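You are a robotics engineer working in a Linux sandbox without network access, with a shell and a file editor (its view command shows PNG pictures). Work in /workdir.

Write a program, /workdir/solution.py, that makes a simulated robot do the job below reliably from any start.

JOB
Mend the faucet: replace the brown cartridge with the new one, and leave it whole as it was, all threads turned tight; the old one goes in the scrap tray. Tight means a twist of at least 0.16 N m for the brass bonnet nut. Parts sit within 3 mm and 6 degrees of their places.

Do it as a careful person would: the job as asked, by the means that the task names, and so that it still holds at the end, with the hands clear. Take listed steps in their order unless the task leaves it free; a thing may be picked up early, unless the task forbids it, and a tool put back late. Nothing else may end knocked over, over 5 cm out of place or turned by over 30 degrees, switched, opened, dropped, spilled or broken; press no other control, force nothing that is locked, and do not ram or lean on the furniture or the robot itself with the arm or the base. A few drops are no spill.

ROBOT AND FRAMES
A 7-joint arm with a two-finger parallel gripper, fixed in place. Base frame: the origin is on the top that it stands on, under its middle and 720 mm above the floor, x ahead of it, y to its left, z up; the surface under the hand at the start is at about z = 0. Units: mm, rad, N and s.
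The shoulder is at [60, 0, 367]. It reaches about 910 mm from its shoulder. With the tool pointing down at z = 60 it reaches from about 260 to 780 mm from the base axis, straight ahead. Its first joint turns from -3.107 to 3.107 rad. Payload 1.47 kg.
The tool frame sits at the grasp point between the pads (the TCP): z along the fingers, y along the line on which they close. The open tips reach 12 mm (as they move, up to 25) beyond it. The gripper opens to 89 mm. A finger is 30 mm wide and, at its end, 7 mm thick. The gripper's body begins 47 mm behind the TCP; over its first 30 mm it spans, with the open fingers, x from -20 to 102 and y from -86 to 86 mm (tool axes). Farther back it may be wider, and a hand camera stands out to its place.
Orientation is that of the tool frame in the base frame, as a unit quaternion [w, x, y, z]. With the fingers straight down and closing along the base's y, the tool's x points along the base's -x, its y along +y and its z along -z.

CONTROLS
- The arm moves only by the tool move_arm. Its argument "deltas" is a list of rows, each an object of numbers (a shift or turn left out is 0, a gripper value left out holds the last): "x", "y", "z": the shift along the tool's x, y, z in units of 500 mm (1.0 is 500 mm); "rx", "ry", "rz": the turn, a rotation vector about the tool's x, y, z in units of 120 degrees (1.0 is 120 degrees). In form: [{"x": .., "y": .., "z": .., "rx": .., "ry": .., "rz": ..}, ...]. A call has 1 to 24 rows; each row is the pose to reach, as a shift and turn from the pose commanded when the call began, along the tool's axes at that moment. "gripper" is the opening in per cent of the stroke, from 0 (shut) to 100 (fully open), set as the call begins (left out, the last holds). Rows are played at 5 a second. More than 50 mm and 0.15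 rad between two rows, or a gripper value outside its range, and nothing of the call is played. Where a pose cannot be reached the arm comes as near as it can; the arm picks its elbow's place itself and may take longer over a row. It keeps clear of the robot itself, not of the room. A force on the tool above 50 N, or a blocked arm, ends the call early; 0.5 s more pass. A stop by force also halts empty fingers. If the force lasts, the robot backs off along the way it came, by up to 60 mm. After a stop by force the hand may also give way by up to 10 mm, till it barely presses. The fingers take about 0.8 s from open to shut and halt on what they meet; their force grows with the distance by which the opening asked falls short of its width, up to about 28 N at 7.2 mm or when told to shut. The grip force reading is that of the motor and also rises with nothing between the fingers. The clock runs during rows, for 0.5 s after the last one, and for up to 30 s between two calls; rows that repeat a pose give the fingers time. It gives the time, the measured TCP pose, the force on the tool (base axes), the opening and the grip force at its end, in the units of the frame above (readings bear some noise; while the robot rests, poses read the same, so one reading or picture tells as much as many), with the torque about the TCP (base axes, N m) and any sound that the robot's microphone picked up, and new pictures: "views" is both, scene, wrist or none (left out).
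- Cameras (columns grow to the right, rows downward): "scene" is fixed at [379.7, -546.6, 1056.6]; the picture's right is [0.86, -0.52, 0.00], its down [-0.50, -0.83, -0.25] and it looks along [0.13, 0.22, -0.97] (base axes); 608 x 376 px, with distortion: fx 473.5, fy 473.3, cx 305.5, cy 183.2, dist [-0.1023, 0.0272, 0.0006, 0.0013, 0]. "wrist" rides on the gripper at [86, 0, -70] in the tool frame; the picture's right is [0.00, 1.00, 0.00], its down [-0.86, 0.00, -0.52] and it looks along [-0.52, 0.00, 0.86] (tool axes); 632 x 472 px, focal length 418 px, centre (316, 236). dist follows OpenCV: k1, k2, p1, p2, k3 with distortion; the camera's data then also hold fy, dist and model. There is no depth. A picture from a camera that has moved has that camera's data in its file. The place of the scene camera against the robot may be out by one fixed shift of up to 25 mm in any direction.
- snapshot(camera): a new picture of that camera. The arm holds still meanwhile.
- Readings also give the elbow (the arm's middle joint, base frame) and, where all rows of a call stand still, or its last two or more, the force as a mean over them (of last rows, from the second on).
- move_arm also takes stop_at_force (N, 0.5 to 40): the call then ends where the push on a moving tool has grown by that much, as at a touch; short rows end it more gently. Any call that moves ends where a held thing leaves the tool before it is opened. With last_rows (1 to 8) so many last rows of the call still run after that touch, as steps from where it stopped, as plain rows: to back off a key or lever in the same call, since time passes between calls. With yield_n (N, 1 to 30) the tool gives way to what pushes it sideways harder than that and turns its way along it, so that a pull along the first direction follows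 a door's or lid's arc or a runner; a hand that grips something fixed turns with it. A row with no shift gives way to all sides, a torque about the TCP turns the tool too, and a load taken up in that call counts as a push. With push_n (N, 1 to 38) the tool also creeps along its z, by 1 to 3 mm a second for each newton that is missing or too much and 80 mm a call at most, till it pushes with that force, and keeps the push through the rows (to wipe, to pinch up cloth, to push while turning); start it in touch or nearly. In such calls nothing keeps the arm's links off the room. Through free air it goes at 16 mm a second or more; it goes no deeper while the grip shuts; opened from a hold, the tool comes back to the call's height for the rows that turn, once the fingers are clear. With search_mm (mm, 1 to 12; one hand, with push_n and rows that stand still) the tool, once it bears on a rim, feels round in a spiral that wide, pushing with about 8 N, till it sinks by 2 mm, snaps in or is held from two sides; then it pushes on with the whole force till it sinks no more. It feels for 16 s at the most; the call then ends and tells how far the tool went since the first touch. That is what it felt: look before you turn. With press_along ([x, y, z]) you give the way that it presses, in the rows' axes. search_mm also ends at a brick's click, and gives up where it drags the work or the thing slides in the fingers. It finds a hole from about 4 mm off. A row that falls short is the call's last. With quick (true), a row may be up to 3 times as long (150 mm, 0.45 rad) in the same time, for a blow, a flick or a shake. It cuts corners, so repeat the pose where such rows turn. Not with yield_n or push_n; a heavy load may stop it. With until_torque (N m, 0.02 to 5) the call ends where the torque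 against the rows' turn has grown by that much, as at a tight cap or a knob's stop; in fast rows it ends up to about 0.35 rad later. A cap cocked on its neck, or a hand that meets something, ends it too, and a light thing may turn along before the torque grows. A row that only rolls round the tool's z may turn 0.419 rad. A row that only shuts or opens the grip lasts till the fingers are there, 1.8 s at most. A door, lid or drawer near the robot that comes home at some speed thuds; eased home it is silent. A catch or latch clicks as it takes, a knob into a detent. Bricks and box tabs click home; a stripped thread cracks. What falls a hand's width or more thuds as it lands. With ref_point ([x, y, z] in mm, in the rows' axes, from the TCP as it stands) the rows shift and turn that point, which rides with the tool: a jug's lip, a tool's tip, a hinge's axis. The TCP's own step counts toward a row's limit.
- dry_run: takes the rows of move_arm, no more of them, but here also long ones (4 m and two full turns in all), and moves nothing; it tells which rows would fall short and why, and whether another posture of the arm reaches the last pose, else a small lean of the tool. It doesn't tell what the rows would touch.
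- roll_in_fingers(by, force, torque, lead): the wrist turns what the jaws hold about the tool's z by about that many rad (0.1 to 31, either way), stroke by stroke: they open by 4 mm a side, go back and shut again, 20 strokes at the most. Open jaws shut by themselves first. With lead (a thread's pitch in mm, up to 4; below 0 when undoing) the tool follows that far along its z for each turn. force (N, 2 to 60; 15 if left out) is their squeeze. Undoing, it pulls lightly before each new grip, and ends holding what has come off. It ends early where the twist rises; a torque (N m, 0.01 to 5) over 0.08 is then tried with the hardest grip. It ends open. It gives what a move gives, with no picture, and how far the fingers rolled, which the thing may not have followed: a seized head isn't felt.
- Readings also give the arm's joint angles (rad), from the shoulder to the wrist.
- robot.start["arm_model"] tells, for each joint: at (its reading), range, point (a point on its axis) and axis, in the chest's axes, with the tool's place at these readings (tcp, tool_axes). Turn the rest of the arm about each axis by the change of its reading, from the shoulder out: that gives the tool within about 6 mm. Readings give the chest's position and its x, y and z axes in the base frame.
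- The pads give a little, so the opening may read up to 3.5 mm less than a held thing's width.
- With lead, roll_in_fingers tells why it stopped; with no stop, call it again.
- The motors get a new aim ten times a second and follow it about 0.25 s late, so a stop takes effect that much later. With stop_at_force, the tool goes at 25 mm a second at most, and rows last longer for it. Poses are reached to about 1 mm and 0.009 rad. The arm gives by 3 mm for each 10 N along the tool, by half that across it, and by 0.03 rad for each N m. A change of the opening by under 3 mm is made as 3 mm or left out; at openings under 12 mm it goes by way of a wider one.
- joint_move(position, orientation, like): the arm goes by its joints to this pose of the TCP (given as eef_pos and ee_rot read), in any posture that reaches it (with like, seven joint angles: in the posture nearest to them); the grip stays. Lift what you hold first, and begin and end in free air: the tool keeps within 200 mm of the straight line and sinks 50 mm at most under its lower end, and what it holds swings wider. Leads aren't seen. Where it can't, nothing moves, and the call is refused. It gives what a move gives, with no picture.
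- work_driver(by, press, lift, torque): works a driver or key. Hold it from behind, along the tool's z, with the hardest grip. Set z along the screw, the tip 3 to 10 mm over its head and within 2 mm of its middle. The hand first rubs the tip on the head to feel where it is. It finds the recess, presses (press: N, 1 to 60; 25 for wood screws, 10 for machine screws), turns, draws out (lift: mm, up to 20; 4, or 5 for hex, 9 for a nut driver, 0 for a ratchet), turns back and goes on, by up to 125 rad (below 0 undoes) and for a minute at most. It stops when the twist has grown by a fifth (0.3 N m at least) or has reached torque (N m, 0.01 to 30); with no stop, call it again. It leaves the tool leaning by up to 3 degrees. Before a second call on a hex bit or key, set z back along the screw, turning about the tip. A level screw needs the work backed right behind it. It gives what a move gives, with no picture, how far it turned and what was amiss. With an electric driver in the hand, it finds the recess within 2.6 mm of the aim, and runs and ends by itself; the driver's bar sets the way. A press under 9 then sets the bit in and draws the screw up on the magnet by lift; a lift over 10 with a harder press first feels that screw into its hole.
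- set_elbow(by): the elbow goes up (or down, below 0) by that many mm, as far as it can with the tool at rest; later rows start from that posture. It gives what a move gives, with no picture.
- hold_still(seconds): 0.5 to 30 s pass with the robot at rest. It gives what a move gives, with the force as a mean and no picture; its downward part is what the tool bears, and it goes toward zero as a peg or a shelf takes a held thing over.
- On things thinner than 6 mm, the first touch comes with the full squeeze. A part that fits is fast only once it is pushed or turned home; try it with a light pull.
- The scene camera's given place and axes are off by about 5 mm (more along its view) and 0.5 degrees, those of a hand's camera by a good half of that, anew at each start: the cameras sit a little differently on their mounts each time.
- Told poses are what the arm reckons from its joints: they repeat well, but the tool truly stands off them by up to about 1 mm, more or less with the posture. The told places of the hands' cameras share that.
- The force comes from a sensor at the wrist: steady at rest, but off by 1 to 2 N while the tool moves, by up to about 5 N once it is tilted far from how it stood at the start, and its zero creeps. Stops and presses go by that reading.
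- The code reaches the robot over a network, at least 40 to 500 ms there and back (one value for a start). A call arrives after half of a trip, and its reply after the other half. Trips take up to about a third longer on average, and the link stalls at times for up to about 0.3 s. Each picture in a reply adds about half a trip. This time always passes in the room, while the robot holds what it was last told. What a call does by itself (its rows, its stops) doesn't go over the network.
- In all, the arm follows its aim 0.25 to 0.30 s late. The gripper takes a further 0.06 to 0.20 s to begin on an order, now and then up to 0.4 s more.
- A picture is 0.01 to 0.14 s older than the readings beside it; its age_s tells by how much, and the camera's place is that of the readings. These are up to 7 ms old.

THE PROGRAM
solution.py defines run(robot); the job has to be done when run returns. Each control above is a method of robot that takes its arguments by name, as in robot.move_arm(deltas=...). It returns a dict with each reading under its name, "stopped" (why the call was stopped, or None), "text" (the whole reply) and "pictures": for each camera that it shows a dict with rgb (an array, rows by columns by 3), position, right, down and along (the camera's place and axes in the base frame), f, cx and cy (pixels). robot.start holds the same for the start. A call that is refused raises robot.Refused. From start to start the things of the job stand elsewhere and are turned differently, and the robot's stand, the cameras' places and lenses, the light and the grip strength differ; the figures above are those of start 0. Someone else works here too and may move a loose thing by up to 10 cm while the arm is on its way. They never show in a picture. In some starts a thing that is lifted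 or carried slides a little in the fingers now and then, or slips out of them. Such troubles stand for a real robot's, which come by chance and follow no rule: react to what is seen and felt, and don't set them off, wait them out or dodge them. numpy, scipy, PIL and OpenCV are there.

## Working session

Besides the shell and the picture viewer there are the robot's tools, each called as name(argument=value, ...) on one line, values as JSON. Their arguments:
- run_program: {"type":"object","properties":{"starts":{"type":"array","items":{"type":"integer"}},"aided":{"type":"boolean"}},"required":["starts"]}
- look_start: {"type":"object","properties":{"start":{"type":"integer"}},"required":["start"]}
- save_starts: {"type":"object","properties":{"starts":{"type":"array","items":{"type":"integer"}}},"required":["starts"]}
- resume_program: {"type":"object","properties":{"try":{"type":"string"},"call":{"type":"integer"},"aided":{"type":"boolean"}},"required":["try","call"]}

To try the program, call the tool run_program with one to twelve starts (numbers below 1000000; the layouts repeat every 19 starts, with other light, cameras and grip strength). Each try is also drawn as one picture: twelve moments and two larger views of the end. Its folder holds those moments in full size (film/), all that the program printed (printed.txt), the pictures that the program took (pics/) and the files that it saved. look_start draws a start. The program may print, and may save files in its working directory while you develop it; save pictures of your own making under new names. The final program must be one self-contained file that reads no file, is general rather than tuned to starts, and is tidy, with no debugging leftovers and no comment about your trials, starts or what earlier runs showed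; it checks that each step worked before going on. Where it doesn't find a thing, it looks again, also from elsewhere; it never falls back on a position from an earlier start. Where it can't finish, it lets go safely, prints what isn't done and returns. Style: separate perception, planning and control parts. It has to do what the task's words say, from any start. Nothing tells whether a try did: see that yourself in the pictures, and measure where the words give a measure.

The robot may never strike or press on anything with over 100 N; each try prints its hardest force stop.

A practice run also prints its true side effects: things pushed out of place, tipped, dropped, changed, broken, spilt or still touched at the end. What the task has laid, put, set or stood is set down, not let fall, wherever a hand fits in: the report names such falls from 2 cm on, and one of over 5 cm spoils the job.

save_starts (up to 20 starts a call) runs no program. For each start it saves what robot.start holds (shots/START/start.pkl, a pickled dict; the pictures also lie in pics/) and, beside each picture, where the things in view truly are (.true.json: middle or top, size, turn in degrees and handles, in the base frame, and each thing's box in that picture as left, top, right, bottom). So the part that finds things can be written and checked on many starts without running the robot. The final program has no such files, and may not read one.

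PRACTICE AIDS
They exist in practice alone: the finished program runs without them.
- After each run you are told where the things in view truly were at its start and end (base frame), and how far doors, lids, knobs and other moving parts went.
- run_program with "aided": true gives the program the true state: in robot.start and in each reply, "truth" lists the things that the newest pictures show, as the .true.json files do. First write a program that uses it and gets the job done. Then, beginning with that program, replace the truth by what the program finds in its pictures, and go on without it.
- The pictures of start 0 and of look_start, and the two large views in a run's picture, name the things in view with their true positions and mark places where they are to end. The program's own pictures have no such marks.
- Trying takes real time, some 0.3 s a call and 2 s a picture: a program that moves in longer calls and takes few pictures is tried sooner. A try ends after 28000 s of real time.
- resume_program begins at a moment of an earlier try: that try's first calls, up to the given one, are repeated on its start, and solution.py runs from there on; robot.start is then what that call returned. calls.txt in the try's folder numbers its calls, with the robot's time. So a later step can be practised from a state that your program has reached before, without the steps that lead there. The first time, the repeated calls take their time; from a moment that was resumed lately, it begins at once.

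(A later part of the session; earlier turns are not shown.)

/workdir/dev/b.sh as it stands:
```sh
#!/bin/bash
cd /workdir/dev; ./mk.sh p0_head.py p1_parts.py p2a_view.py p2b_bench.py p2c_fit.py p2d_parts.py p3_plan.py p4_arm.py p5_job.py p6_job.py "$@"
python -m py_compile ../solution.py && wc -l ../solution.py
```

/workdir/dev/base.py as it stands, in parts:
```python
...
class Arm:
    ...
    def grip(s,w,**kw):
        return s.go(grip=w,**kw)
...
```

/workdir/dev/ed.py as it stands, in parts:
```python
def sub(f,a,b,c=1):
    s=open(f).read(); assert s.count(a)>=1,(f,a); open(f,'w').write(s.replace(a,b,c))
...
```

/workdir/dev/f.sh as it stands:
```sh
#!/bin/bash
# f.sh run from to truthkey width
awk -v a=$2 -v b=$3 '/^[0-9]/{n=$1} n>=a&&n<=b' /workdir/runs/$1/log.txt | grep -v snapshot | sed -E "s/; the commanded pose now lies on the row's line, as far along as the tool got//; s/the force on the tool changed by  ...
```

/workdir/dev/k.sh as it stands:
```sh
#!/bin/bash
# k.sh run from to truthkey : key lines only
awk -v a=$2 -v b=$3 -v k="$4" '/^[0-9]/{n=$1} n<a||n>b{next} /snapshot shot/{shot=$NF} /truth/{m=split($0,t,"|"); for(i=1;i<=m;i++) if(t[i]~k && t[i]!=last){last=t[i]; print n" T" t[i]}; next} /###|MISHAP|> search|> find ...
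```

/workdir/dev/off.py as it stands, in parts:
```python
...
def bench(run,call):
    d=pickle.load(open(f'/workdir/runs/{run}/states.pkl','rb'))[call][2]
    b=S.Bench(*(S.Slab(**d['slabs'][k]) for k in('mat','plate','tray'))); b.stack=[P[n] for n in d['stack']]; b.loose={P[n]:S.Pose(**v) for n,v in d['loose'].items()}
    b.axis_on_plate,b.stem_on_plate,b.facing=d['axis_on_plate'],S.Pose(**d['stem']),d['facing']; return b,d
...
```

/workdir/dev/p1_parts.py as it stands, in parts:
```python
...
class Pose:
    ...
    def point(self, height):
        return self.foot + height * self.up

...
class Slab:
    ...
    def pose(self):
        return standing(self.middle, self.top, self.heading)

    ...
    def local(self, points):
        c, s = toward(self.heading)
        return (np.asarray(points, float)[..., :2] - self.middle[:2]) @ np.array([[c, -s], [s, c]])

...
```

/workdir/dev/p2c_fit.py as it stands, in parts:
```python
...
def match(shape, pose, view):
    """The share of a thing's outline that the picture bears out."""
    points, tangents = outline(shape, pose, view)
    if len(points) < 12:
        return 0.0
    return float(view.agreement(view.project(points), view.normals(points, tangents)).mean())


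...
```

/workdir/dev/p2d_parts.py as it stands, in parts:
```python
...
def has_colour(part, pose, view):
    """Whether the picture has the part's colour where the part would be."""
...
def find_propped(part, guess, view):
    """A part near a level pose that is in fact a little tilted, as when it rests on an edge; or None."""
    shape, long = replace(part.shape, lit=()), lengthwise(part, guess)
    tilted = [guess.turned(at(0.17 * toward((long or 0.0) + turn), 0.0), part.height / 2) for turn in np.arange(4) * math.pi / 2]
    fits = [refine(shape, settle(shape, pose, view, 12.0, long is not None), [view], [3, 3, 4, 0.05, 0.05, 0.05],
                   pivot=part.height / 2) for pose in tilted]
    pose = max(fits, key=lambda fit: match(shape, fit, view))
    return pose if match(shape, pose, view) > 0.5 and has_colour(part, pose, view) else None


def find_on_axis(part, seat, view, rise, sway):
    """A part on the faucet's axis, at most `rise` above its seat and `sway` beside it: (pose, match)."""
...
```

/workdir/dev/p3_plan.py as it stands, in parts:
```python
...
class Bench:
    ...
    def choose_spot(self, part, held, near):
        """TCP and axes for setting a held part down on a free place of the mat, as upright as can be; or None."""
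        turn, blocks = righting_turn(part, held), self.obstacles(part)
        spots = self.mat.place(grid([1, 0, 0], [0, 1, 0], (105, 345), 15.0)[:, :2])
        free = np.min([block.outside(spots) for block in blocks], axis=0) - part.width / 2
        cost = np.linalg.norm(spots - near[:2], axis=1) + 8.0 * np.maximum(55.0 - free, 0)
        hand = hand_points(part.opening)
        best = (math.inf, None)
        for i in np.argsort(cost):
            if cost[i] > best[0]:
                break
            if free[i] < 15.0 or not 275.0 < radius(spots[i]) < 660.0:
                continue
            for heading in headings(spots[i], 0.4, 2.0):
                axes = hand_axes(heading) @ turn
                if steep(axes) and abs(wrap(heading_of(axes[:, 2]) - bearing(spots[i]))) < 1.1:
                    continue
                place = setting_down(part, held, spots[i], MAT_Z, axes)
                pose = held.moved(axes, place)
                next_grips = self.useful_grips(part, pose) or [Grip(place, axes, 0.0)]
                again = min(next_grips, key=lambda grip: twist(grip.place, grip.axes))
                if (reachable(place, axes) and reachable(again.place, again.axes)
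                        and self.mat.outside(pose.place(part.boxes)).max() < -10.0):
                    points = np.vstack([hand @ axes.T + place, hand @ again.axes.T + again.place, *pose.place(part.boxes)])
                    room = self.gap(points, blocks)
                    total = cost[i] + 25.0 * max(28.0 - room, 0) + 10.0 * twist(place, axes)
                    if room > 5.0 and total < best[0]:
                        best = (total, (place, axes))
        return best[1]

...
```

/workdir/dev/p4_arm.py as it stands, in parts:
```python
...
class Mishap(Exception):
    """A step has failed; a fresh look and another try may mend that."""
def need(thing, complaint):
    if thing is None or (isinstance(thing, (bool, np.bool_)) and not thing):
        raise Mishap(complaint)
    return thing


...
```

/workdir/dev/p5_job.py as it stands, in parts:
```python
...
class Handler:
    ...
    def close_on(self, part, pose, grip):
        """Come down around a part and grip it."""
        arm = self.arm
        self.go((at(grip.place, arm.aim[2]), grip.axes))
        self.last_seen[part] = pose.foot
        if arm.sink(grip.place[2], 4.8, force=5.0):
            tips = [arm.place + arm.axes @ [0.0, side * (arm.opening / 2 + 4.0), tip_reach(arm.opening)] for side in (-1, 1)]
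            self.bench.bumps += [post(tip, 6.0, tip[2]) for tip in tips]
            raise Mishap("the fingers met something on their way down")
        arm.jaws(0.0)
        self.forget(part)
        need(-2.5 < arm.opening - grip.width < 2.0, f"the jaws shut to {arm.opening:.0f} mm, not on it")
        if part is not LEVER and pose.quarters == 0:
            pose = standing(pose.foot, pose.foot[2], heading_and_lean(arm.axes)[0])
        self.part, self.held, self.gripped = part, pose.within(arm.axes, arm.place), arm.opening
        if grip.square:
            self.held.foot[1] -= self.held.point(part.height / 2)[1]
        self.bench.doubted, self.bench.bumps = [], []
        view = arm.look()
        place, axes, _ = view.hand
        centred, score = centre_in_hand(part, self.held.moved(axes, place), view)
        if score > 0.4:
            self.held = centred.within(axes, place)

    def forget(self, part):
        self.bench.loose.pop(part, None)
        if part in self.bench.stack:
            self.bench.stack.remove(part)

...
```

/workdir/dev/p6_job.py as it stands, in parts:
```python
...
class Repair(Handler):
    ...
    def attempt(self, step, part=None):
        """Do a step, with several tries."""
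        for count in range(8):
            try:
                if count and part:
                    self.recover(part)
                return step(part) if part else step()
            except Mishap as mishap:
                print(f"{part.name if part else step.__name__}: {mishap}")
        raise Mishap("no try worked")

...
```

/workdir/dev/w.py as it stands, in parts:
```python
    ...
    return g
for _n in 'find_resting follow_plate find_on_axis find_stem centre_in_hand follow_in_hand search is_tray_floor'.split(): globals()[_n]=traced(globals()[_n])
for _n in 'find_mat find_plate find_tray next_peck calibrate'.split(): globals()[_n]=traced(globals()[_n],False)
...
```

```bash
cd /workdir/dev && cat > /tmp/e.py <<'EOF'
from ed import *
sub('p2d_parts.py','''    return pose if match(shape, pose, view) > 0.5 and has_colour(part, pose, view) else None


def find_on_axis(''','''    score = min(match(shape, pose, view), match(part.shape, pose, view))
    return pose if score > 0.5 and has_colour(part, pose, view) else None


def find_on_axis(''')
sub('p5_job.py','''        self.forget(part)
        need(-2.5 < arm.opening - grip.width < 2.0, f"the jaws shut to {arm.opening:.0f} mm, not on it")
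''','''        self.forget(part)
        if not -2.5 < arm.opening - grip.width < 2.0:
            self.bench.doubted.append(pose.point(part.height / 2))
            raise Mishap(f"the jaws shut to {arm.opening:.0f} mm, not on it")
''')
sub('p6_job.py','for count in range(8):','for count in range(12):')
sub('p3_plan.py','''        cost = np.linalg.norm(spots - near[:2], axis=1) + 8.0 * np.maximum(55.0 - free, 0)
''','''        near_table_edge = np.maximum(self.mat.local(spots)[:, 0] - 30.0, 0)
        cost = np.linalg.norm(spots - near[:2], axis=1) + 8.0 * np.maximum(55.0 - free, 0) + 0.8 * near_table_edge
''')
EOF
PYTHONPATH=. python /tmp/e.py; sed -i "s/for _n in 'find_resting follow_plate/for _n in 'find_propped find_resting follow_plate/" w.py; sed -i 's/> find_resting|/> find_resting|> find_propped|/' k.sh; ./b.sh && python lint.py | tail -3 && ./b.sh w.py st.py
```

```text
1988 ../solution.py
Handler unused [] set()
Repair unused [] set()
max line 132 lines 1988
2109 ../solution.py
```

run_program(starts=[4,7,10,13], aided=true)

```text
start 4: the program ran to its end; ended at 833 s after 391 calls; force stops 0; side effects: fa worn was dropped, not set down; picture: runs/032_start4/film.png
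truly, at the start (base frame, mm): faucet body middle [351.0, -327.0, 62.0], turned -38.0 degrees; new cartridge middle [745.0, -180.0, 52.0], turned -22.0 degrees; chrome faucet lever middle [350.0, -329.0, 169.0], turned -38.0 degrees; chrome dome cover middle [368.0, -306.0, 127.0], turned -38.0 degrees; scrap tray top [738.0, -354.0, 16.0], turned 47.0 degrees; leaflet middle [465.0, -29.0, 133.0], turned 1.0 degrees
truly, at the end (base frame, mm): faucet body middle [352.0, -328.0, 62.0], turned -38.0 degrees; chrome faucet lever middle [351.0, -330.0, 170.0], turned -38.0 degrees; chrome dome cover middle [369.0, -306.0, 127.0], turned -38.0 degrees; brown cartridge middle [727.0, -346.0, 56.0], turned 61.0 degrees; scrap tray top [738.0, -354.0, 16.0], turned 47.0 degrees; scrap tray middle [738.0, -354.0, 25.0], turned 47.0 degrees; faucet parts board middle [470.0, -293.0, 6.0], turned 0.0 degrees

start 7: the program ran to its end; ended at 1044 s after 460 calls; force stops 0; side effects: none; picture: runs/032_start7/film.png
truly, at the start (base frame, mm): faucet body middle [66.0, -453.0, 62.0], turned -48.0 degrees; new cartridge middle [374.0, -607.0, 52.0], turned -32.0 degrees; chrome faucet lever middle [65.0, -454.0, 169.0], turned -48.0 degrees; chrome dome cover middle [87.0, -434.0, 127.0], turned -48.0 degrees; scrap tray top [220.0, -603.0, 16.0], turned 93.0 degrees
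truly, at the end (base frame, mm): faucet body middle [67.0, -453.0, 62.0], turned -48.0 degrees; chrome faucet lever middle [65.0, -455.0, 169.0], turned -48.0 degrees; chrome dome cover middle [87.0, -434.0, 127.0], turned -27.0 degrees; brown cartridge middle [222.0, -598.0, 56.0], turned 14.0 degrees; scrap tray top [220.0, -603.0, 16.0], turned 93.0 degrees; scrap tray middle [220.0, -603.0, 25.0], turned 93.0 degrees; leaflet middle [295.0, -337.0, 133.0], turned -45.0 degrees; faucet parts board middle [90.0, -504.0, 6.0], turned -45.0 degrees

start 10: the program ran to its end; ended at 813 s after 390 calls; force stops 0; side effects: none; picture: runs/032_start10/film.png
truly, at the start (base frame, mm): faucet body middle [57.0, -446.0, 62.0], turned -54.0 degrees; new cartridge middle [408.0, -719.0, 52.0], turned 165.0 degrees; chrome faucet lever middle [56.0, -447.0, 169.0], turned -55.0 degrees; chrome dome cover middle [80.0, -430.0, 127.0], turned -54.0 degrees; scrap tray top [198.0, -599.0, 16.0], turned 89.0 degrees; faucet parts board middle [116.0, -533.0, 6.0], turned -46.0 degrees
truly, at the end (base frame, mm): faucet body middle [57.0, -447.0, 62.0], turned -54.0 degrees; chrome faucet lever middle [56.0, -448.0, 170.0], turned -55.0 degrees; chrome dome cover middle [80.0, -431.0, 127.0], turned -55.0 degrees; brown cartridge middle [198.0, -599.0, 56.0], turned 13.0 degrees; scrap tray top [198.0, -599.0, 16.0], turned 89.0 degrees; scrap tray middle [198.0, -599.0, 25.0], turned 89.0 degrees; faucet parts board middle [116.0, -533.0, 6.0], turned -46.0 degrees; leaflet middle [320.0, -345.0, 133.0], turned -45.0 degrees

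start 13: the program ran to its end; ended at 1782 s after 533 calls; force stops 0; side effects: fa worn was dropped, not set down; picture: runs/032_start13/film.png
truly, at the start (base frame, mm): faucet body middle [426.0, -329.0, 62.0], turned -25.0 degrees; new cartridge middle [768.0, -213.0, 52.0], turned -122.0 degrees; chrome faucet lever middle [425.0, -331.0, 169.0], turned -25.0 degrees; chrome dome cover middle [438.0, -304.0, 127.0], turned -25.0 degrees; scrap tray top [674.0, -364.0, 16.0], turned -64.0 degrees
truly, at the end (base frame, mm): faucet body middle [426.0, -328.0, 62.0], turned -22.0 degrees; chrome faucet lever middle [426.0, -332.0, 170.0], turned -21.0 degrees; chrome dome cover middle [437.0, -303.0, 127.0], turned -135.0 degrees; brown cartridge middle [664.0, -358.0, 56.0], turned 59.0 degrees; scrap tray top [674.0, -364.0, 16.0], turned -64.0 degrees; scrap tray middle [674.0, -364.0, 25.0], turned -64.0 degrees; faucet parts board middle [451.0, -299.0, 6.0], turned 0.0 degrees; leaflet middle [488.0, -27.0, 133.0], turned 1.0 degrees
```

```bash
cd /workdir/dev && for r in 4 7 10 13; do echo == $r; grep "###\|MISHAP" ../runs/032_start$r/log.txt | sed -E 's/\.0([],])/\1/g' | cut -c1-170; done; echo; grep -l "old cartridge.*left the tool" ../runs/*/log.txt
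```

```text
== 4
### SLIP limit ring limit ring/lay_aside.park.cross.go at [539.3, -310.8, 216.6] -> [([506, -312, 16], 0)]
!!! MISHAP ('the held thing left the tool (test)',)
### SLIP bonnet nut bonnet nut/lay_aside.park.cross.go at [249.7, -340.4, 227.2] -> [([266, -336, 31], 0)]
!!! MISHAP ('the held thing left the tool (test)',)
### SLIP washer washer/lay_aside.park.cross.go at [470.1, -391.8, 215.8] -> [([450, -376, 15], 0)]
!!! MISHAP ('the held thing left the tool (test)',)
!!! MISHAP ('the arm fell short',)
### SLIP old cartridge old cartridge/scrap.cross at [711.5, -337.7, 338.2] -> [([727, -346, 56], 0)]
!!! MISHAP ('the held thing left the tool (test)',)
!!! MISHAP ('it slipped out of the fingers',)
### SLIP new cartridge new cartridge/install.take_up.pick.rise at [743.6, -180.2, 148.5] -> [([744, -180, 52], 0)]
!!! MISHAP ('the held thing left the tool (test)',)
### SLIP washer washer/install.fit.visit.cross.go at [394.5, -329.3, 235.2] -> [([408, -341, 41], 0)]
!!! MISHAP ('the held thing left the tool (test)',)
### SLIP bonnet nut bonnet nut/install.take_up.lay_aside.park.cross.go at [221.3, -351.6, 140.3] -> [([245, -346, 31], 0)]
!!! MISHAP ('the held thing left the tool (test)',)
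### SLIP limit ring limit ring/install.fit.visit.cross.go at [470.5, -309.9, 235.4] -> [([496, -311, 16], 0)]
!!! MISHAP ('the held thing left the tool (test)',)
### SLIP dome dome/install.take_up.pick.rise at [208.9, -251.1, 133.3] -> [([212, -254, 40], 0)]
!!! MISHAP ('the held thing left the tool (test)',)
### SLIP lever lever/install.take_up.pick.rise at [449.6, -192.2, 131.4] -> [([468, -213, 24], 0)]
!!! MISHAP ('the held thing left the tool (test)',)
== 7
### SLIP lever lever/lay_aside.take_off.draw_out.rise at [87.5, -433, 219.5] -> [([65, -457, 171], 20)]
!!! MISHAP ('the held thing left the tool (test)',)
### SLIP dome dome/lay_aside.take_off.draw_out.rise at [85.5, -434.6, 236.9] -> [([87, -435, 129], 0)]
!!! MISHAP ('the held thing left the tool (test)',)
!!! MISHAP ('the arm fell short',)
### SLIP bonnet nut bonnet nut/lay_aside.take_off.draw_out.rise at [87.2, -434.6, 226.7] -> [([87, -434, 126], 0)]
!!! MISHAP ('the held thing left the tool (test)',)
### SLIP washer washer/lay_aside.park.cross.go at [-80.1, -247.4, 130.3] -> [([-83, -252, 15], 0)]
!!! MISHAP ('the held thing left the tool (test)',)
### SLIP washer washer/install.take_up.pick.rise at [-83.1, -251.1, 111.1] -> [([-83, -252, 15], 0)]
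!!! MISHAP ('the held thing left the tool (test)',)
### SLIP bonnet nut bonnet nut/install.fit.visit.cross.go at [-99.9, -458.4, 235.6] -> [([-98, -454, 31], 0)]
!!! MISHAP ('the held thing left the tool (test)',)
### SLIP limit ring limit ring/install.take_up.pick.rise at [-122.4, -330.4, 112.2] -> [([-122, -331, 16], 0)]
!!! MISHAP ('the held thing left the tool (test)',)
### SLIP lever lever/install.take_up.pick.rise at [-26.1, -321.9, 132] -> [([-4, -252, 24], 180)]
!!! MISHAP ('the held thing left the tool (test)',)
== 10
### SLIP limit ring limit ring/lay_aside.take_off.draw_out.rise at [78.9, -430, 215.6] -> [([80, -430, 144], 0)]
!!! MISHAP ('the held thing left the tool (test)',)
### SLIP new cartridge new cartridge/install.take_up.pick.rise at [404.2, -712.4, 122.4] -> [([408, -717, 52], 0)]
!!! MISHAP ('the held thing left the tool (test)',)
### SLIP washer washer/install.fit.go at [80.4, -430, 207] -> [([80, -431, 134], 0)]
!!! MISHAP ('the held thing left the tool (test)',)
### SLIP limit ring limit ring/install.take_up.pick.rise at [-124.1, -329.9, 130.8] -> [([-123, -331, 16], 0)]
!!! MISHAP ('the held thing left the tool (test)',)
### SLIP dome dome/install.fit.visit.cross.go at [64.4, -583.8, 236.2] -> [([62, -604, 40], 0)]
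!!! MISHAP ('the held thing left the tool (test)',)
### SLIP lever lever/install.fit.visit.cross.go at [-16.1, -350.6, 236.2] -> [([-61, -356, 24], 0)]
!!! MISHAP ('the held thing left the tool (test)',)
== 13
### SLIP limit ring limit ring/lay_aside.take_off.draw_out.rise at [438.3, -304.9, 216.1] -> [([438, -304, 144], 0)]
!!! MISHAP ('the held thing left the tool (test)',)
!!! MISHAP ('it does not come off its thread',)
### SLIP bonnet nut bonnet nut/lay_aside.take_off.draw_out.rise at [437.7, -302.9, 227.1] -> [([437, -303, 126], 0)]
!!! MISHAP ('the held thing left the tool (test)',)
### SLIP old cartridge old cartridge/scrap.cross.go at [662.5, -358.4, 149.4] -> [([664, -358, 56], 0)]
!!! MISHAP ('the held thing left the tool (test)',)
### SLIP new cartridge new cartridge/install.take_up.pick.rise at [764.9, -213.1, 144.1] -> [([770, -266, 25], 90)]
!!! MISHAP ('the held thing left the tool (test)',)
### SLIP washer washer/install.take_up.pick.rise at [167.6, -314.3, 111.1] -> [([154, -319, 15], 0)]
!!! MISHAP ('the held thing left the tool (test)',)
### SLIP bonnet nut bonnet nut/install.fit.visit.cross.go at [352.4, -353.6, 235.1] -> [([317, -368, 31], 0)]
!!! MISHAP ('the held thing left the tool (test)',)
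### SLIP limit ring limit ring/install.fit.visit.cross.go at [522.2, -374.8, 235.9] -> [([556, -401, 16], 0)]
!!! MISHAP ('the held thing left the tool (test)',)
### SLIP dome dome/install.fit.visit.cross.go at [294.4, -286.9, 237] -> [([238, -239, 37], 90)]
!!! MISHAP ('the held thing left the tool (test)',)
### SLIP lever lever/install.take_up.pick.rise at [544.6, -195.8, 132.5] -> [([463, -191, 24], 180)]
!!! MISHAP ('the held thing left the tool (test)',)
```

```bash
cd /workdir/dev && for r in 4 7; do n=$(grep -B3 "arm fell short" ../runs/032_start$r/log.txt | grep -E '^[0-9]+' | tail -1 | cut -d' ' -f1); echo == $r $n; ./f.sh 032_start$r $((n-3)) $((n+8)) xx 330; done
```

```text
== 4 137
134 old cartridge/scrap.cross.go move18 p[728.5, -350.4, 151.7] F[0.1, -0.3, -0.6] w24.9 q7 -0.466 q56 [1.689, 1.297] Z[-15, 7.7]  E369 
135 old cartridge/scrap.cross set_0 {'by': 300.0} p[728.5, -350.4, 152] F[0, 0, -0.5] w24.9 q7 -0.466 q56 [1.689, 1.297] Z[-15, 7.7]  E369 ['out of reach, approached as far as the arm can: row 1']
 > follow_in_hand(old cartridge, Pose([739.57 -356.53 109.28] h-27.9 up[-14.95 7.97 54.74])) = (Pose([739.57 -356.53 109.28] h-27.9 up[-14.95 7.97 54.74]), 0.59) [0.1s]
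 > choose_tray_spot = ([727.65 -351.03 62.81], [-0.48 0.3 ]) [0.0s]
 > is_tray_floor([732.82 -353.78 43.58]) = True [0.0s]
137 old cartridge/scrap.set_down move17 sf3.0 p[731.3, -347.7, 118.5] F[0.2, -0.2, -0.6] w24.9 q7 -0.466 q56 [1.819, 1.299] Z[-15.5, 7.4]  E343 ['out of reach, approached as far as the arm can: row 9 (row 9: joint 1 at its end (1 is at the shoulder); short by 5.0 mm and 0.0 rad)', 'the upper arm leant on something, up to 36 N']
!!! MISHAP ('the arm fell short',)
138 old cartridge/recover move6 p[731.1, -347.9, 118.4] F[0.1, -0.3, -0.3] w24.9 q7 -0.466 q56 [1.819, 1.299] Z[-15.5, 7.4]  E343 ['the upper arm leant on something, up to 31 N']
139 old cartridge/scrap.withdraw.rise move3 p[729, -349.2, 146.8] F[0.3, -0.2, -0.5] w24.9 q7 -0.466 q56 [1.787, 1.342] Z[-15, 7.5]  E357 ['the upper arm leant on something, up to 31 N']
 > choose_tray_spot = ([727.65 -351.03 62.81], [-0.48 0.3 ]) [0.0s]
140 old cartridge/scrap.cross move11 p[712.4, -338.4, 330.1] F[0.1, -0.1, -0.5] w24.9 q7 -0.421 q56 [1.391, 1.47] Z[-15.1, 7.4]  E465 ['out of reach, approached as far as the arm can: row 9 (row 9: joint 1 at its end (1 is at the shoulder); short by 9.0 mm and 0.0 rad)']
141 old cartridge/scrap.cross move3 {'gripper': 33.67} p[711.5, -337.6, 338.2] F[0.3, -0.3, -0.2] w29.7 q7 -0.422 q56 [1.384, 1.475] Z[-15.2, 7.9]  E468 ['out of reach, approached as far as the arm can: row 1 (row 1: joint 1 at its end (1 is at the shoulder); short by 14.0 mm and 0.0 rad)', 'heard: thud']
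142 old cartridge/scrap.cross move4 p[711.5, -337.6, 338.2] F[0.1, -0.3, -0.3] w29.7 q7 -0.422 q56 [1.384, 1.475] Z[-15.2, 7.9]  E468 
143 old cartridge/scrap.cross move1 {'gripper': 0.0} p[711.5, -337.7, 338.2] F[0.2, -0.3, -0.4] w0.0 q7 -0.422 q56 [1.384, 1.475] Z[-15.2, 7.9]  E468 
### SLIP old cartridge old cartridge/scrap.cross at [711.5, -337.7, 338.2] -> [([727, -346, 56], 0)]
!!! MISHAP ('the held thing left the tool (test)',)
145 old cartridge/scrap.cross join0 p[468.3, -211.8, 429.4] F[0.2, -0.6, -0.2] w0.0 q7 -0.005 Z[-0.1, -0.1]  E663 
== 7 102
### SLIP dome dome/lay_aside.take_off.draw_out.rise at [85.5, -434.6, 236.9] -> [([87, -435, 129], 0)]
!!! MISHAP ('the held thing left the tool (test)',)
100 dome/recover move6 p[85.5, -434.6, 236.9] F[0.4, -0.2, -0.4] w0.0 q7 2.728 q56 [-1.977, -1.48] Z[-0.1, -0.2]  E485 
101 dome/recover move3 {'gripper': 78.83} p[85.5, -434.6, 236.8] F[0.5, 0, -0.5] w70.5 q7 2.728 q56 [-1.977, -1.48] Z[-0.1, -0.2]  E485 
102 dome/recover.locate.overviews.cross move10 p[85.8, -433.1, 417.9] F[0.9, -0.2, -0.6] w70.5 q7 3.06 q56 [-2.402, -1.653] Z[0.2, 0.3]  E578 ['out of reach, approached as far as the arm can: row 9 (row 9: joint 6, 7 at its end (1 is at the shoulder); short by 12.0 mm and 0.0 rad)']
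!!! MISHAP ('the arm fell short',)
103 dome/recover.locate.overviews.cross join0 p[88.6, -459.1, 430.1] F[0.2, 0, -0.7] w70.5 q7 0.007 Z[0.2, 0]  E663 
104 dome/recover.locate.overviews.cross.go move5 p[82.6, -396.7, 336.9] F[0.7, -0.9, -0.1] w70.5 q7 0.054 Z[-2, 29.6]  E638 
 > search(dome) = None [2.5s]
106 dome/recover.locate.visit.cross.go move9 p[86.7, -434.9, 235.9] F[-0.1, -0.3, -0.5] w70.5 q7 0.908 Z[0.3, 0.1]  E659 
 > follow_plate(Slab([86.68 -433.96] h-137.95)) = Slab([86.97 -433.28] h-137.91) [0.0s]
 > find_on_axis(dome, Pose([86.68 -433.96 99. ] h-137.9 up[0. 0. 57.3]), 45.00, 4.00) = (Pose([86.92 -434.07 101.03] h-137.9 up[0. 0. 57.3]), 0.51) [0.5s]
108 dome/lay_aside.take_off.visit.cross.go move2 {'gripper': 78.83} p[86, -433.2, 235.9] F[0, -0.1, -0.6] w70.5 q7 0.895 Z[-0.1, -0.1]  E659 
 > follow_plate(Slab([86.97 -433.28] h-137.91)) = Slab([87.18 -433.29] h-137.93) [0.1s]
 > find_on_axis(dome, Pose([87.18 -433.29 99. ] h-137.9 up[0. 0. 57.3]), 0.00, 3.00) = (Pose([86.9 -434.76 99. ] h-137.9 up[0. 0. 57.3]), 0.42) [0.1s]
 > find_on_axis(dome, Pose([87.18 -433.29 99. ] h-137.9 up[0. 0. 57.3]), 45.00, 4.00) = (Pose([86.79 -434.28 101.55] h-137.9 up[0. 0. 57.3]), 0.51) [0.5s]
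110 dome/lay_aside.take_off.close_on move19 sf5.0 p[86.2, -433.6, 145.2] F[0.5, 0, -0.4] w70.5 q7 0.948 Z[-0.1, -0.1]  E642 
```

```bash
cd /workdir/dev && grep -n "roll" ../runs/032_start13/log.txt | sed -E "s/M\[[^]]*\]//" | cut -c1-330; grep -h "unscrew roll" ../runs/030*/log.txt ../runs/032_start{4,7,10}/log.txt | sed -E "s/.* t([0-9.]+) .*E[0-9]+/\1/" | cut -c1-200
```

```text
173:95 bonnet nut/lay_aside.take_off.unscrew roll0 {'by': -30.0, 'force': 30.0, 'lead': -1.5} t249.2 p[437.9, -304.6, 145.3] F[-0.3, -0.1, -0.3] w63.1 q7 -3.07 Z[0.1, 0.3]  E614 ['fingers rolled: -14.155', 'strokes: 6']
174:96 bonnet nut/lay_aside.take_off.unscrew roll0 {'by': -30.0, 'force': 30.0, 'lead': -1.5} t314.0 p[437.6, -304.7, 149.4] F[-0.6, 0.0, -0.5] w63.1 q7 -3.065 Z[-0.2, 0.5]  E616 ['fingers rolled: -12.566', 'strokes: 5']
175:97 bonnet nut/lay_aside.take_off.unscrew roll0 {'by': -30.0, 'force': 30.0, 'lead': -1.5} t388.1 p[438.1, -304.0, 151.4] F[-0.4, 0.0, -0.8] w62.9 q7 0.997 Z[-0.0, 0.7]  E628 ['fingers rolled: -5.55', 'strokes: 7']
176:98 bonnet nut/lay_aside.take_off.unscrew roll0 {'by': -30.0, 'force': 30.0, 'lead': -1.5} t450.4 p[438.1, -304.5, 156.5] F[-0.1, 0.4, -0.9] w62.4 q7 -3.06 Z[0.0, 0.7]  E612 ['fingers rolled: -13.98', 'strokes: 6']
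177:99 bonnet nut/lay_aside.take_off.unscrew roll0 {'by': -30.0, 'force': 30.0, 'lead': -1.5} t521.6 p[438.5, -304.3, 160.6] F[-0.2, 0.3, -0.6] w63.1 q7 -3.056 Z[0.3, 0.4]  E615 ['fingers rolled: -12.584', 'strokes: 6']
196:111 bonnet nut/lay_aside.take_off.unscrew roll0 {'by': -30.0, 'force': 30.0, 'lead': -1.5} t610.0 p[438.3, -304.2, 145.9] F[-0.6, 0.0, -0.9] w62.9 q7 -3.07 Z[0.1, -0.0]  E618 ['fingers rolled: -14.155', 'strokes: 6']
197:112 bonnet nut/lay_aside.take_off.unscrew roll0 {'by': -30.0, 'force': 30.0, 'lead': -1.5} t674.2 p[437.7, -303.3, 148.5] F[-0.7, 0.1, -0.8] w62.9 q7 -0.12 Z[0.1, 0.2]  E627 ['fingers rolled: -6.213', 'strokes: 6']
198:113 bonnet nut/lay_aside.take_off.unscrew roll0 {'by': -30.0, 'force': 30.0, 'lead': -1.5} t698.6 p[437.5, -303.5, 154.9] F[-0.5, 0.2, -1.8] w41.2 q7 -3.068 Z[-0.0, 0.5]  E616 ['fingers rolled: -6.458', 'strokes: 3', 'stopped: it has come off its thread and is still held']
235:136 bonnet nut/lay_aside.take_off.unscrew roll0 {'by': -30.0, 'force': 30.0, 'lead': -1.5} t800.5 p[437.2, -303.5, 148.4] F[-0.1, 0.5, -0.9] w62.0 q7 -2.92 Z[-0.3, 0.2]  E597 ['fingers rolled: -14.155', 'strokes: 6']
236:137 bonnet nut/lay_aside.take_off.unscrew roll0 {'by': -30.0, 'force': 30.0, 'lead': -1.5} t866.0 p[437.3, -302.8, 150.6] F[-0.2, 0.7, -0.5] w62.0 q7 -0.534 Z[-0.3, 0.1]  E628 ['fingers rolled: -6.615', 'strokes: 6']
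237:138 bonnet nut/lay_aside.take_off.unscrew roll0 {'by': -30.0, 'force': 30.0, 'lead': -1.5} t874.9 p[437.3, -303.1, 156.8] F[-0.2, 0.6, -1.5] w41.6 q7 -3.07 Z[0.0, 0.1]  E619 ['fingers rolled: -2.793', 'strokes: 2', 'stopped: it has come off its thread and is still held']
548:336 bonnet nut/install.tighten roll0 {'by': 31.0, 'force': 30.0, 'lead': 1.5, 'torque': 0.25} t1327.5 p[437.0, -303.0, 139.5] F[0.0, -0.1, -0.4] w63.1 q7 2.967 Z[-0.4, 0.3]  E604 ['fingers rolled: 17.802', 'strokes: 7']
549:337 bonnet nut/install.tighten roll0 {'by': 31.0, 'force': 30.0, 'lead': 1.5, 'torque': 0.25} t1351.4 p[437.0, -303.1, 139.7] F[-0.4, -0.3, -0.5] w62.9 q7 0.024 Z[-0.3, 0.4]  E624 ['fingers rolled: 0.716', 'strokes: 2', 'stopped: the twist at the wrist rose to the torque asked for']
197.8 ['fingers rolled: -12.409', 'strokes: 6']
255.7 ['fingers rolled: -10.647', 'strokes: 6', 'stopped: it has come off its thread and is still held']
187.8 ['fingers rolled: -13.806', 'strokes: 6']
220.1 ['fingers rolled: -6.283', 'strokes: 3', 'stopped: it has come off its thread and is still held']
204.7 ['fingers rolled: -13.282', 'strokes: 6']
251.0 ['fingers rolled: -9.425', 'strokes: 4', 'stopped: it has come off its thread and is still held']
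193.2 ['fingers rolled: -15.202', 'strokes: 7']
224.9 ['fingers rolled: -6.109', 'strokes: 3', 'stopped: it has come off its thread and is still held']
195.3 ['fingers rolled: -14.329', 'strokes: 6']
227.4 ['fingers rolled: -6.283', 'strokes: 3', 'stopped: it has come off its thread and is still held']
373.4 ['fingers rolled: -13.806', 'strokes: 6']
405.7 ['fingers rolled: -6.283', 'strokes: 3', 'stopped: it has come off its thread and is still held']
482.1 ['fingers rolled: -7.54', 'strokes: 6', 'stopped: it has come off its thread and is still held']
210.1 ['fingers rolled: -13.806', 'strokes: 6']
243.3 ['fingers rolled: -6.283', 'strokes: 3', 'stopped: it has come off its thread and is still held']
```

```bash
cd /workdir/dev && ls ../runs/032_start4 ../runs/032_start4/film; sed -n '130,134p' ../runs/032_start4/calls.txt | cut -c1-300; ./f.sh 032_start4 108 134 xx 170 | grep -v "^ >"; echo; grep -c "leant" ../runs/*/log.txt | grep -v ":0"; grep -c "joint 1 at" ../runs/*/log.txt | grep -v ":0"
```

```text
../runs/032_start4:
calls.txt
film
film.png
log.txt
pics
printed.txt
shots.pkl
solution.py
states.pkl

../runs/032_start4/film:
00_0s.png
01_19s.png
02_62s.png
03_90s.png
04_114s.png
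05_227s.png
06_305s.png
07_354s.png
08_427s.png
09_528s.png
10_744s.png
11_833s.png
130 301.9 s move_arm
131 303.0 s move_arm
132 303.1 s snapshot
133 304.7 s set_elbow
134 309.2 s move_arm
108 washer/lay_aside.park.cross.go move1 {'gripper': 0.0} p[470.1, -391.8, 215.8] F[0.1, -0.3, -0.2] w0.0 q7 -0.339 Z[-0.1, 0]  E560 
### SLIP washer washer/lay_aside.park.cross.go at [470.1, -391.8, 215.8] -> [([450, -376, 15], 0)]
!!! MISHAP ('the held thing left the tool (test)',)
110 washer/recover move6 p[470.1, -391.8, 215.9] F[0.1, -0.2, -0.2] w0.0 q7 -0.339 Z[-0.1, 0]  E560 
111 washer/recover move3 {'gripper': 49.55} p[470.1, -391.8, 215.8] F[0.1, -0.1, -0.3] w43.1 q7 -0.339 Z[-0.1, 0]  E560 
112 washer/recover.locate.overviews.cross set_0 {'by': 300.0} p[470, -391.7, 215.8] F[0.2, -0.4, -0.2] w43.1 q7 -0.318 Z[-0.1, 0]  E566 ['out of reach, approached as far 
113 washer/recover.locate.overviews.cross.go move10 p[441.7, -364.7, 336.5] F[0.4, -0.3, -0.1] w43.1 q7 -0.545 Z[-21.4, 20.6]  E646 
114 washer/recover.locate.overviews.cross set_0 {'by': 300.0} p[442, -365.5, 336.9] F[0.2, -0.3, -0.1] w43.1 q7 -0.246 Z[-21.3, 20.5]  E661 ['out of reach, approached as 
116 old cartridge/scrap.take_off.visit.cross.go move13 {'gripper': 49.55} p[368.6, -305.5, 236.2] F[0.1, -0.2, -0.2] w43.1 q7 1.248 Z[0, 0.3]  E654 
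118 old cartridge/scrap.take_off.close_on.go move2 p[368.7, -305.3, 236] F[0.1, -0.3, -0.1] w43.1 q7 1.248 Z[0, 0.3]  E654 
119 old cartridge/scrap.take_off.close_on move20 sf5.0 p[368.4, -304.5, 140] F[0.1, -0.2, -0.2] w43.1 q7 0.96 Z[-0.2, -0.1]  E617 
120 old cartridge/scrap.take_off.close_on move1 {'gripper': 0.0} p[368.5, -304.5, 140.2] F[0.5, -0.5, 0.1] w24.9 q7 0.96 Z[-0.3, 0]  E617 
122 old cartridge/scrap.take_off.draw_out move3 p[368.5, -304.4, 140.2] F[2.1, -2.7, -5.4] w24.9 q7 0.96 Z[-0.3, 0]  E617 
123 old cartridge/scrap.take_off.draw_out move3 p[368.5, -304.5, 140.2] F[1, 0.6, -9] w24.9 q7 0.958 Z[-0.3, -0.2]  E617 
124 old cartridge/scrap.take_off.draw_out move3 p[368.9, -304.7, 142.6] F[-2.3, 0.9, -10.4] w24.9 q7 0.967 Z[-0, -0.3]  E618 
125 old cartridge/scrap.take_off.draw_out move3 p[369, -304.6, 144.6] F[0.8, -1.5, -10.4] w24.9 q7 0.969 Z[-0.4, -0]  E619 
126 old cartridge/scrap.take_off.draw_out move3 p[368.7, -304.9, 146.1] F[0.2, 0.9, -10.7] w24.9 q7 0.97 Z[-0.2, -0.2]  E619 
127 old cartridge/scrap.take_off.draw_out move3 p[368.6, -305.5, 149.1] F[-1.1, 1.2, -7.8] w24.9 q7 0.977 Z[-0.2, -0.2]  E620 
128 old cartridge/scrap.take_off.draw_out move3 p[368.7, -305.6, 151] F[0.2, -0.5, -7.9] w24.9 q7 0.981 Z[-0.2, -0.1]  E621 
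129 old cartridge/scrap.take_off.draw_out move3 p[368.5, -305.2, 152.8] F[0.4, -0.7, -7] w24.9 q7 0.986 Z[-0.3, 0]  E622 
130 old cartridge/scrap.take_off.draw_out move3 p[368.7, -305.3, 156.6] F[0.2, -0.2, -0.7] w24.9 q7 0.995 Z[-0.3, 0]  E624 
131 old cartridge/scrap.take_off.draw_out.rise move2 p[368.1, -304.8, 169.3] F[0.2, -0.5, -0.3] w24.9 q7 1.023 Z[-0.2, -0.1]  E628 
133 old cartridge/scrap.cross set_0 {'by': 300.0} p[368.2, -305.1, 169.5] F[0.2, -0.3, -0.6] w24.9 q7 1.23 Z[-0.3, -0.2]  E645 ['out of reach, approached as far as the ar
134 old cartridge/scrap.cross.go move18 p[728.5, -350.4, 151.7] F[0.1, -0.3, -0.6] w24.9 q7 -0.466 q56 [1.689, 1.297] Z[-15, 7.7]  E369 

../runs/015_start0/log.txt:7
../runs/025_start16/log.txt:1
../runs/032_start4/log.txt:3
../runs/015_start0/log.txt:1
../runs/031_start9/log.txt:1
../runs/032_start4/log.txt:3
```

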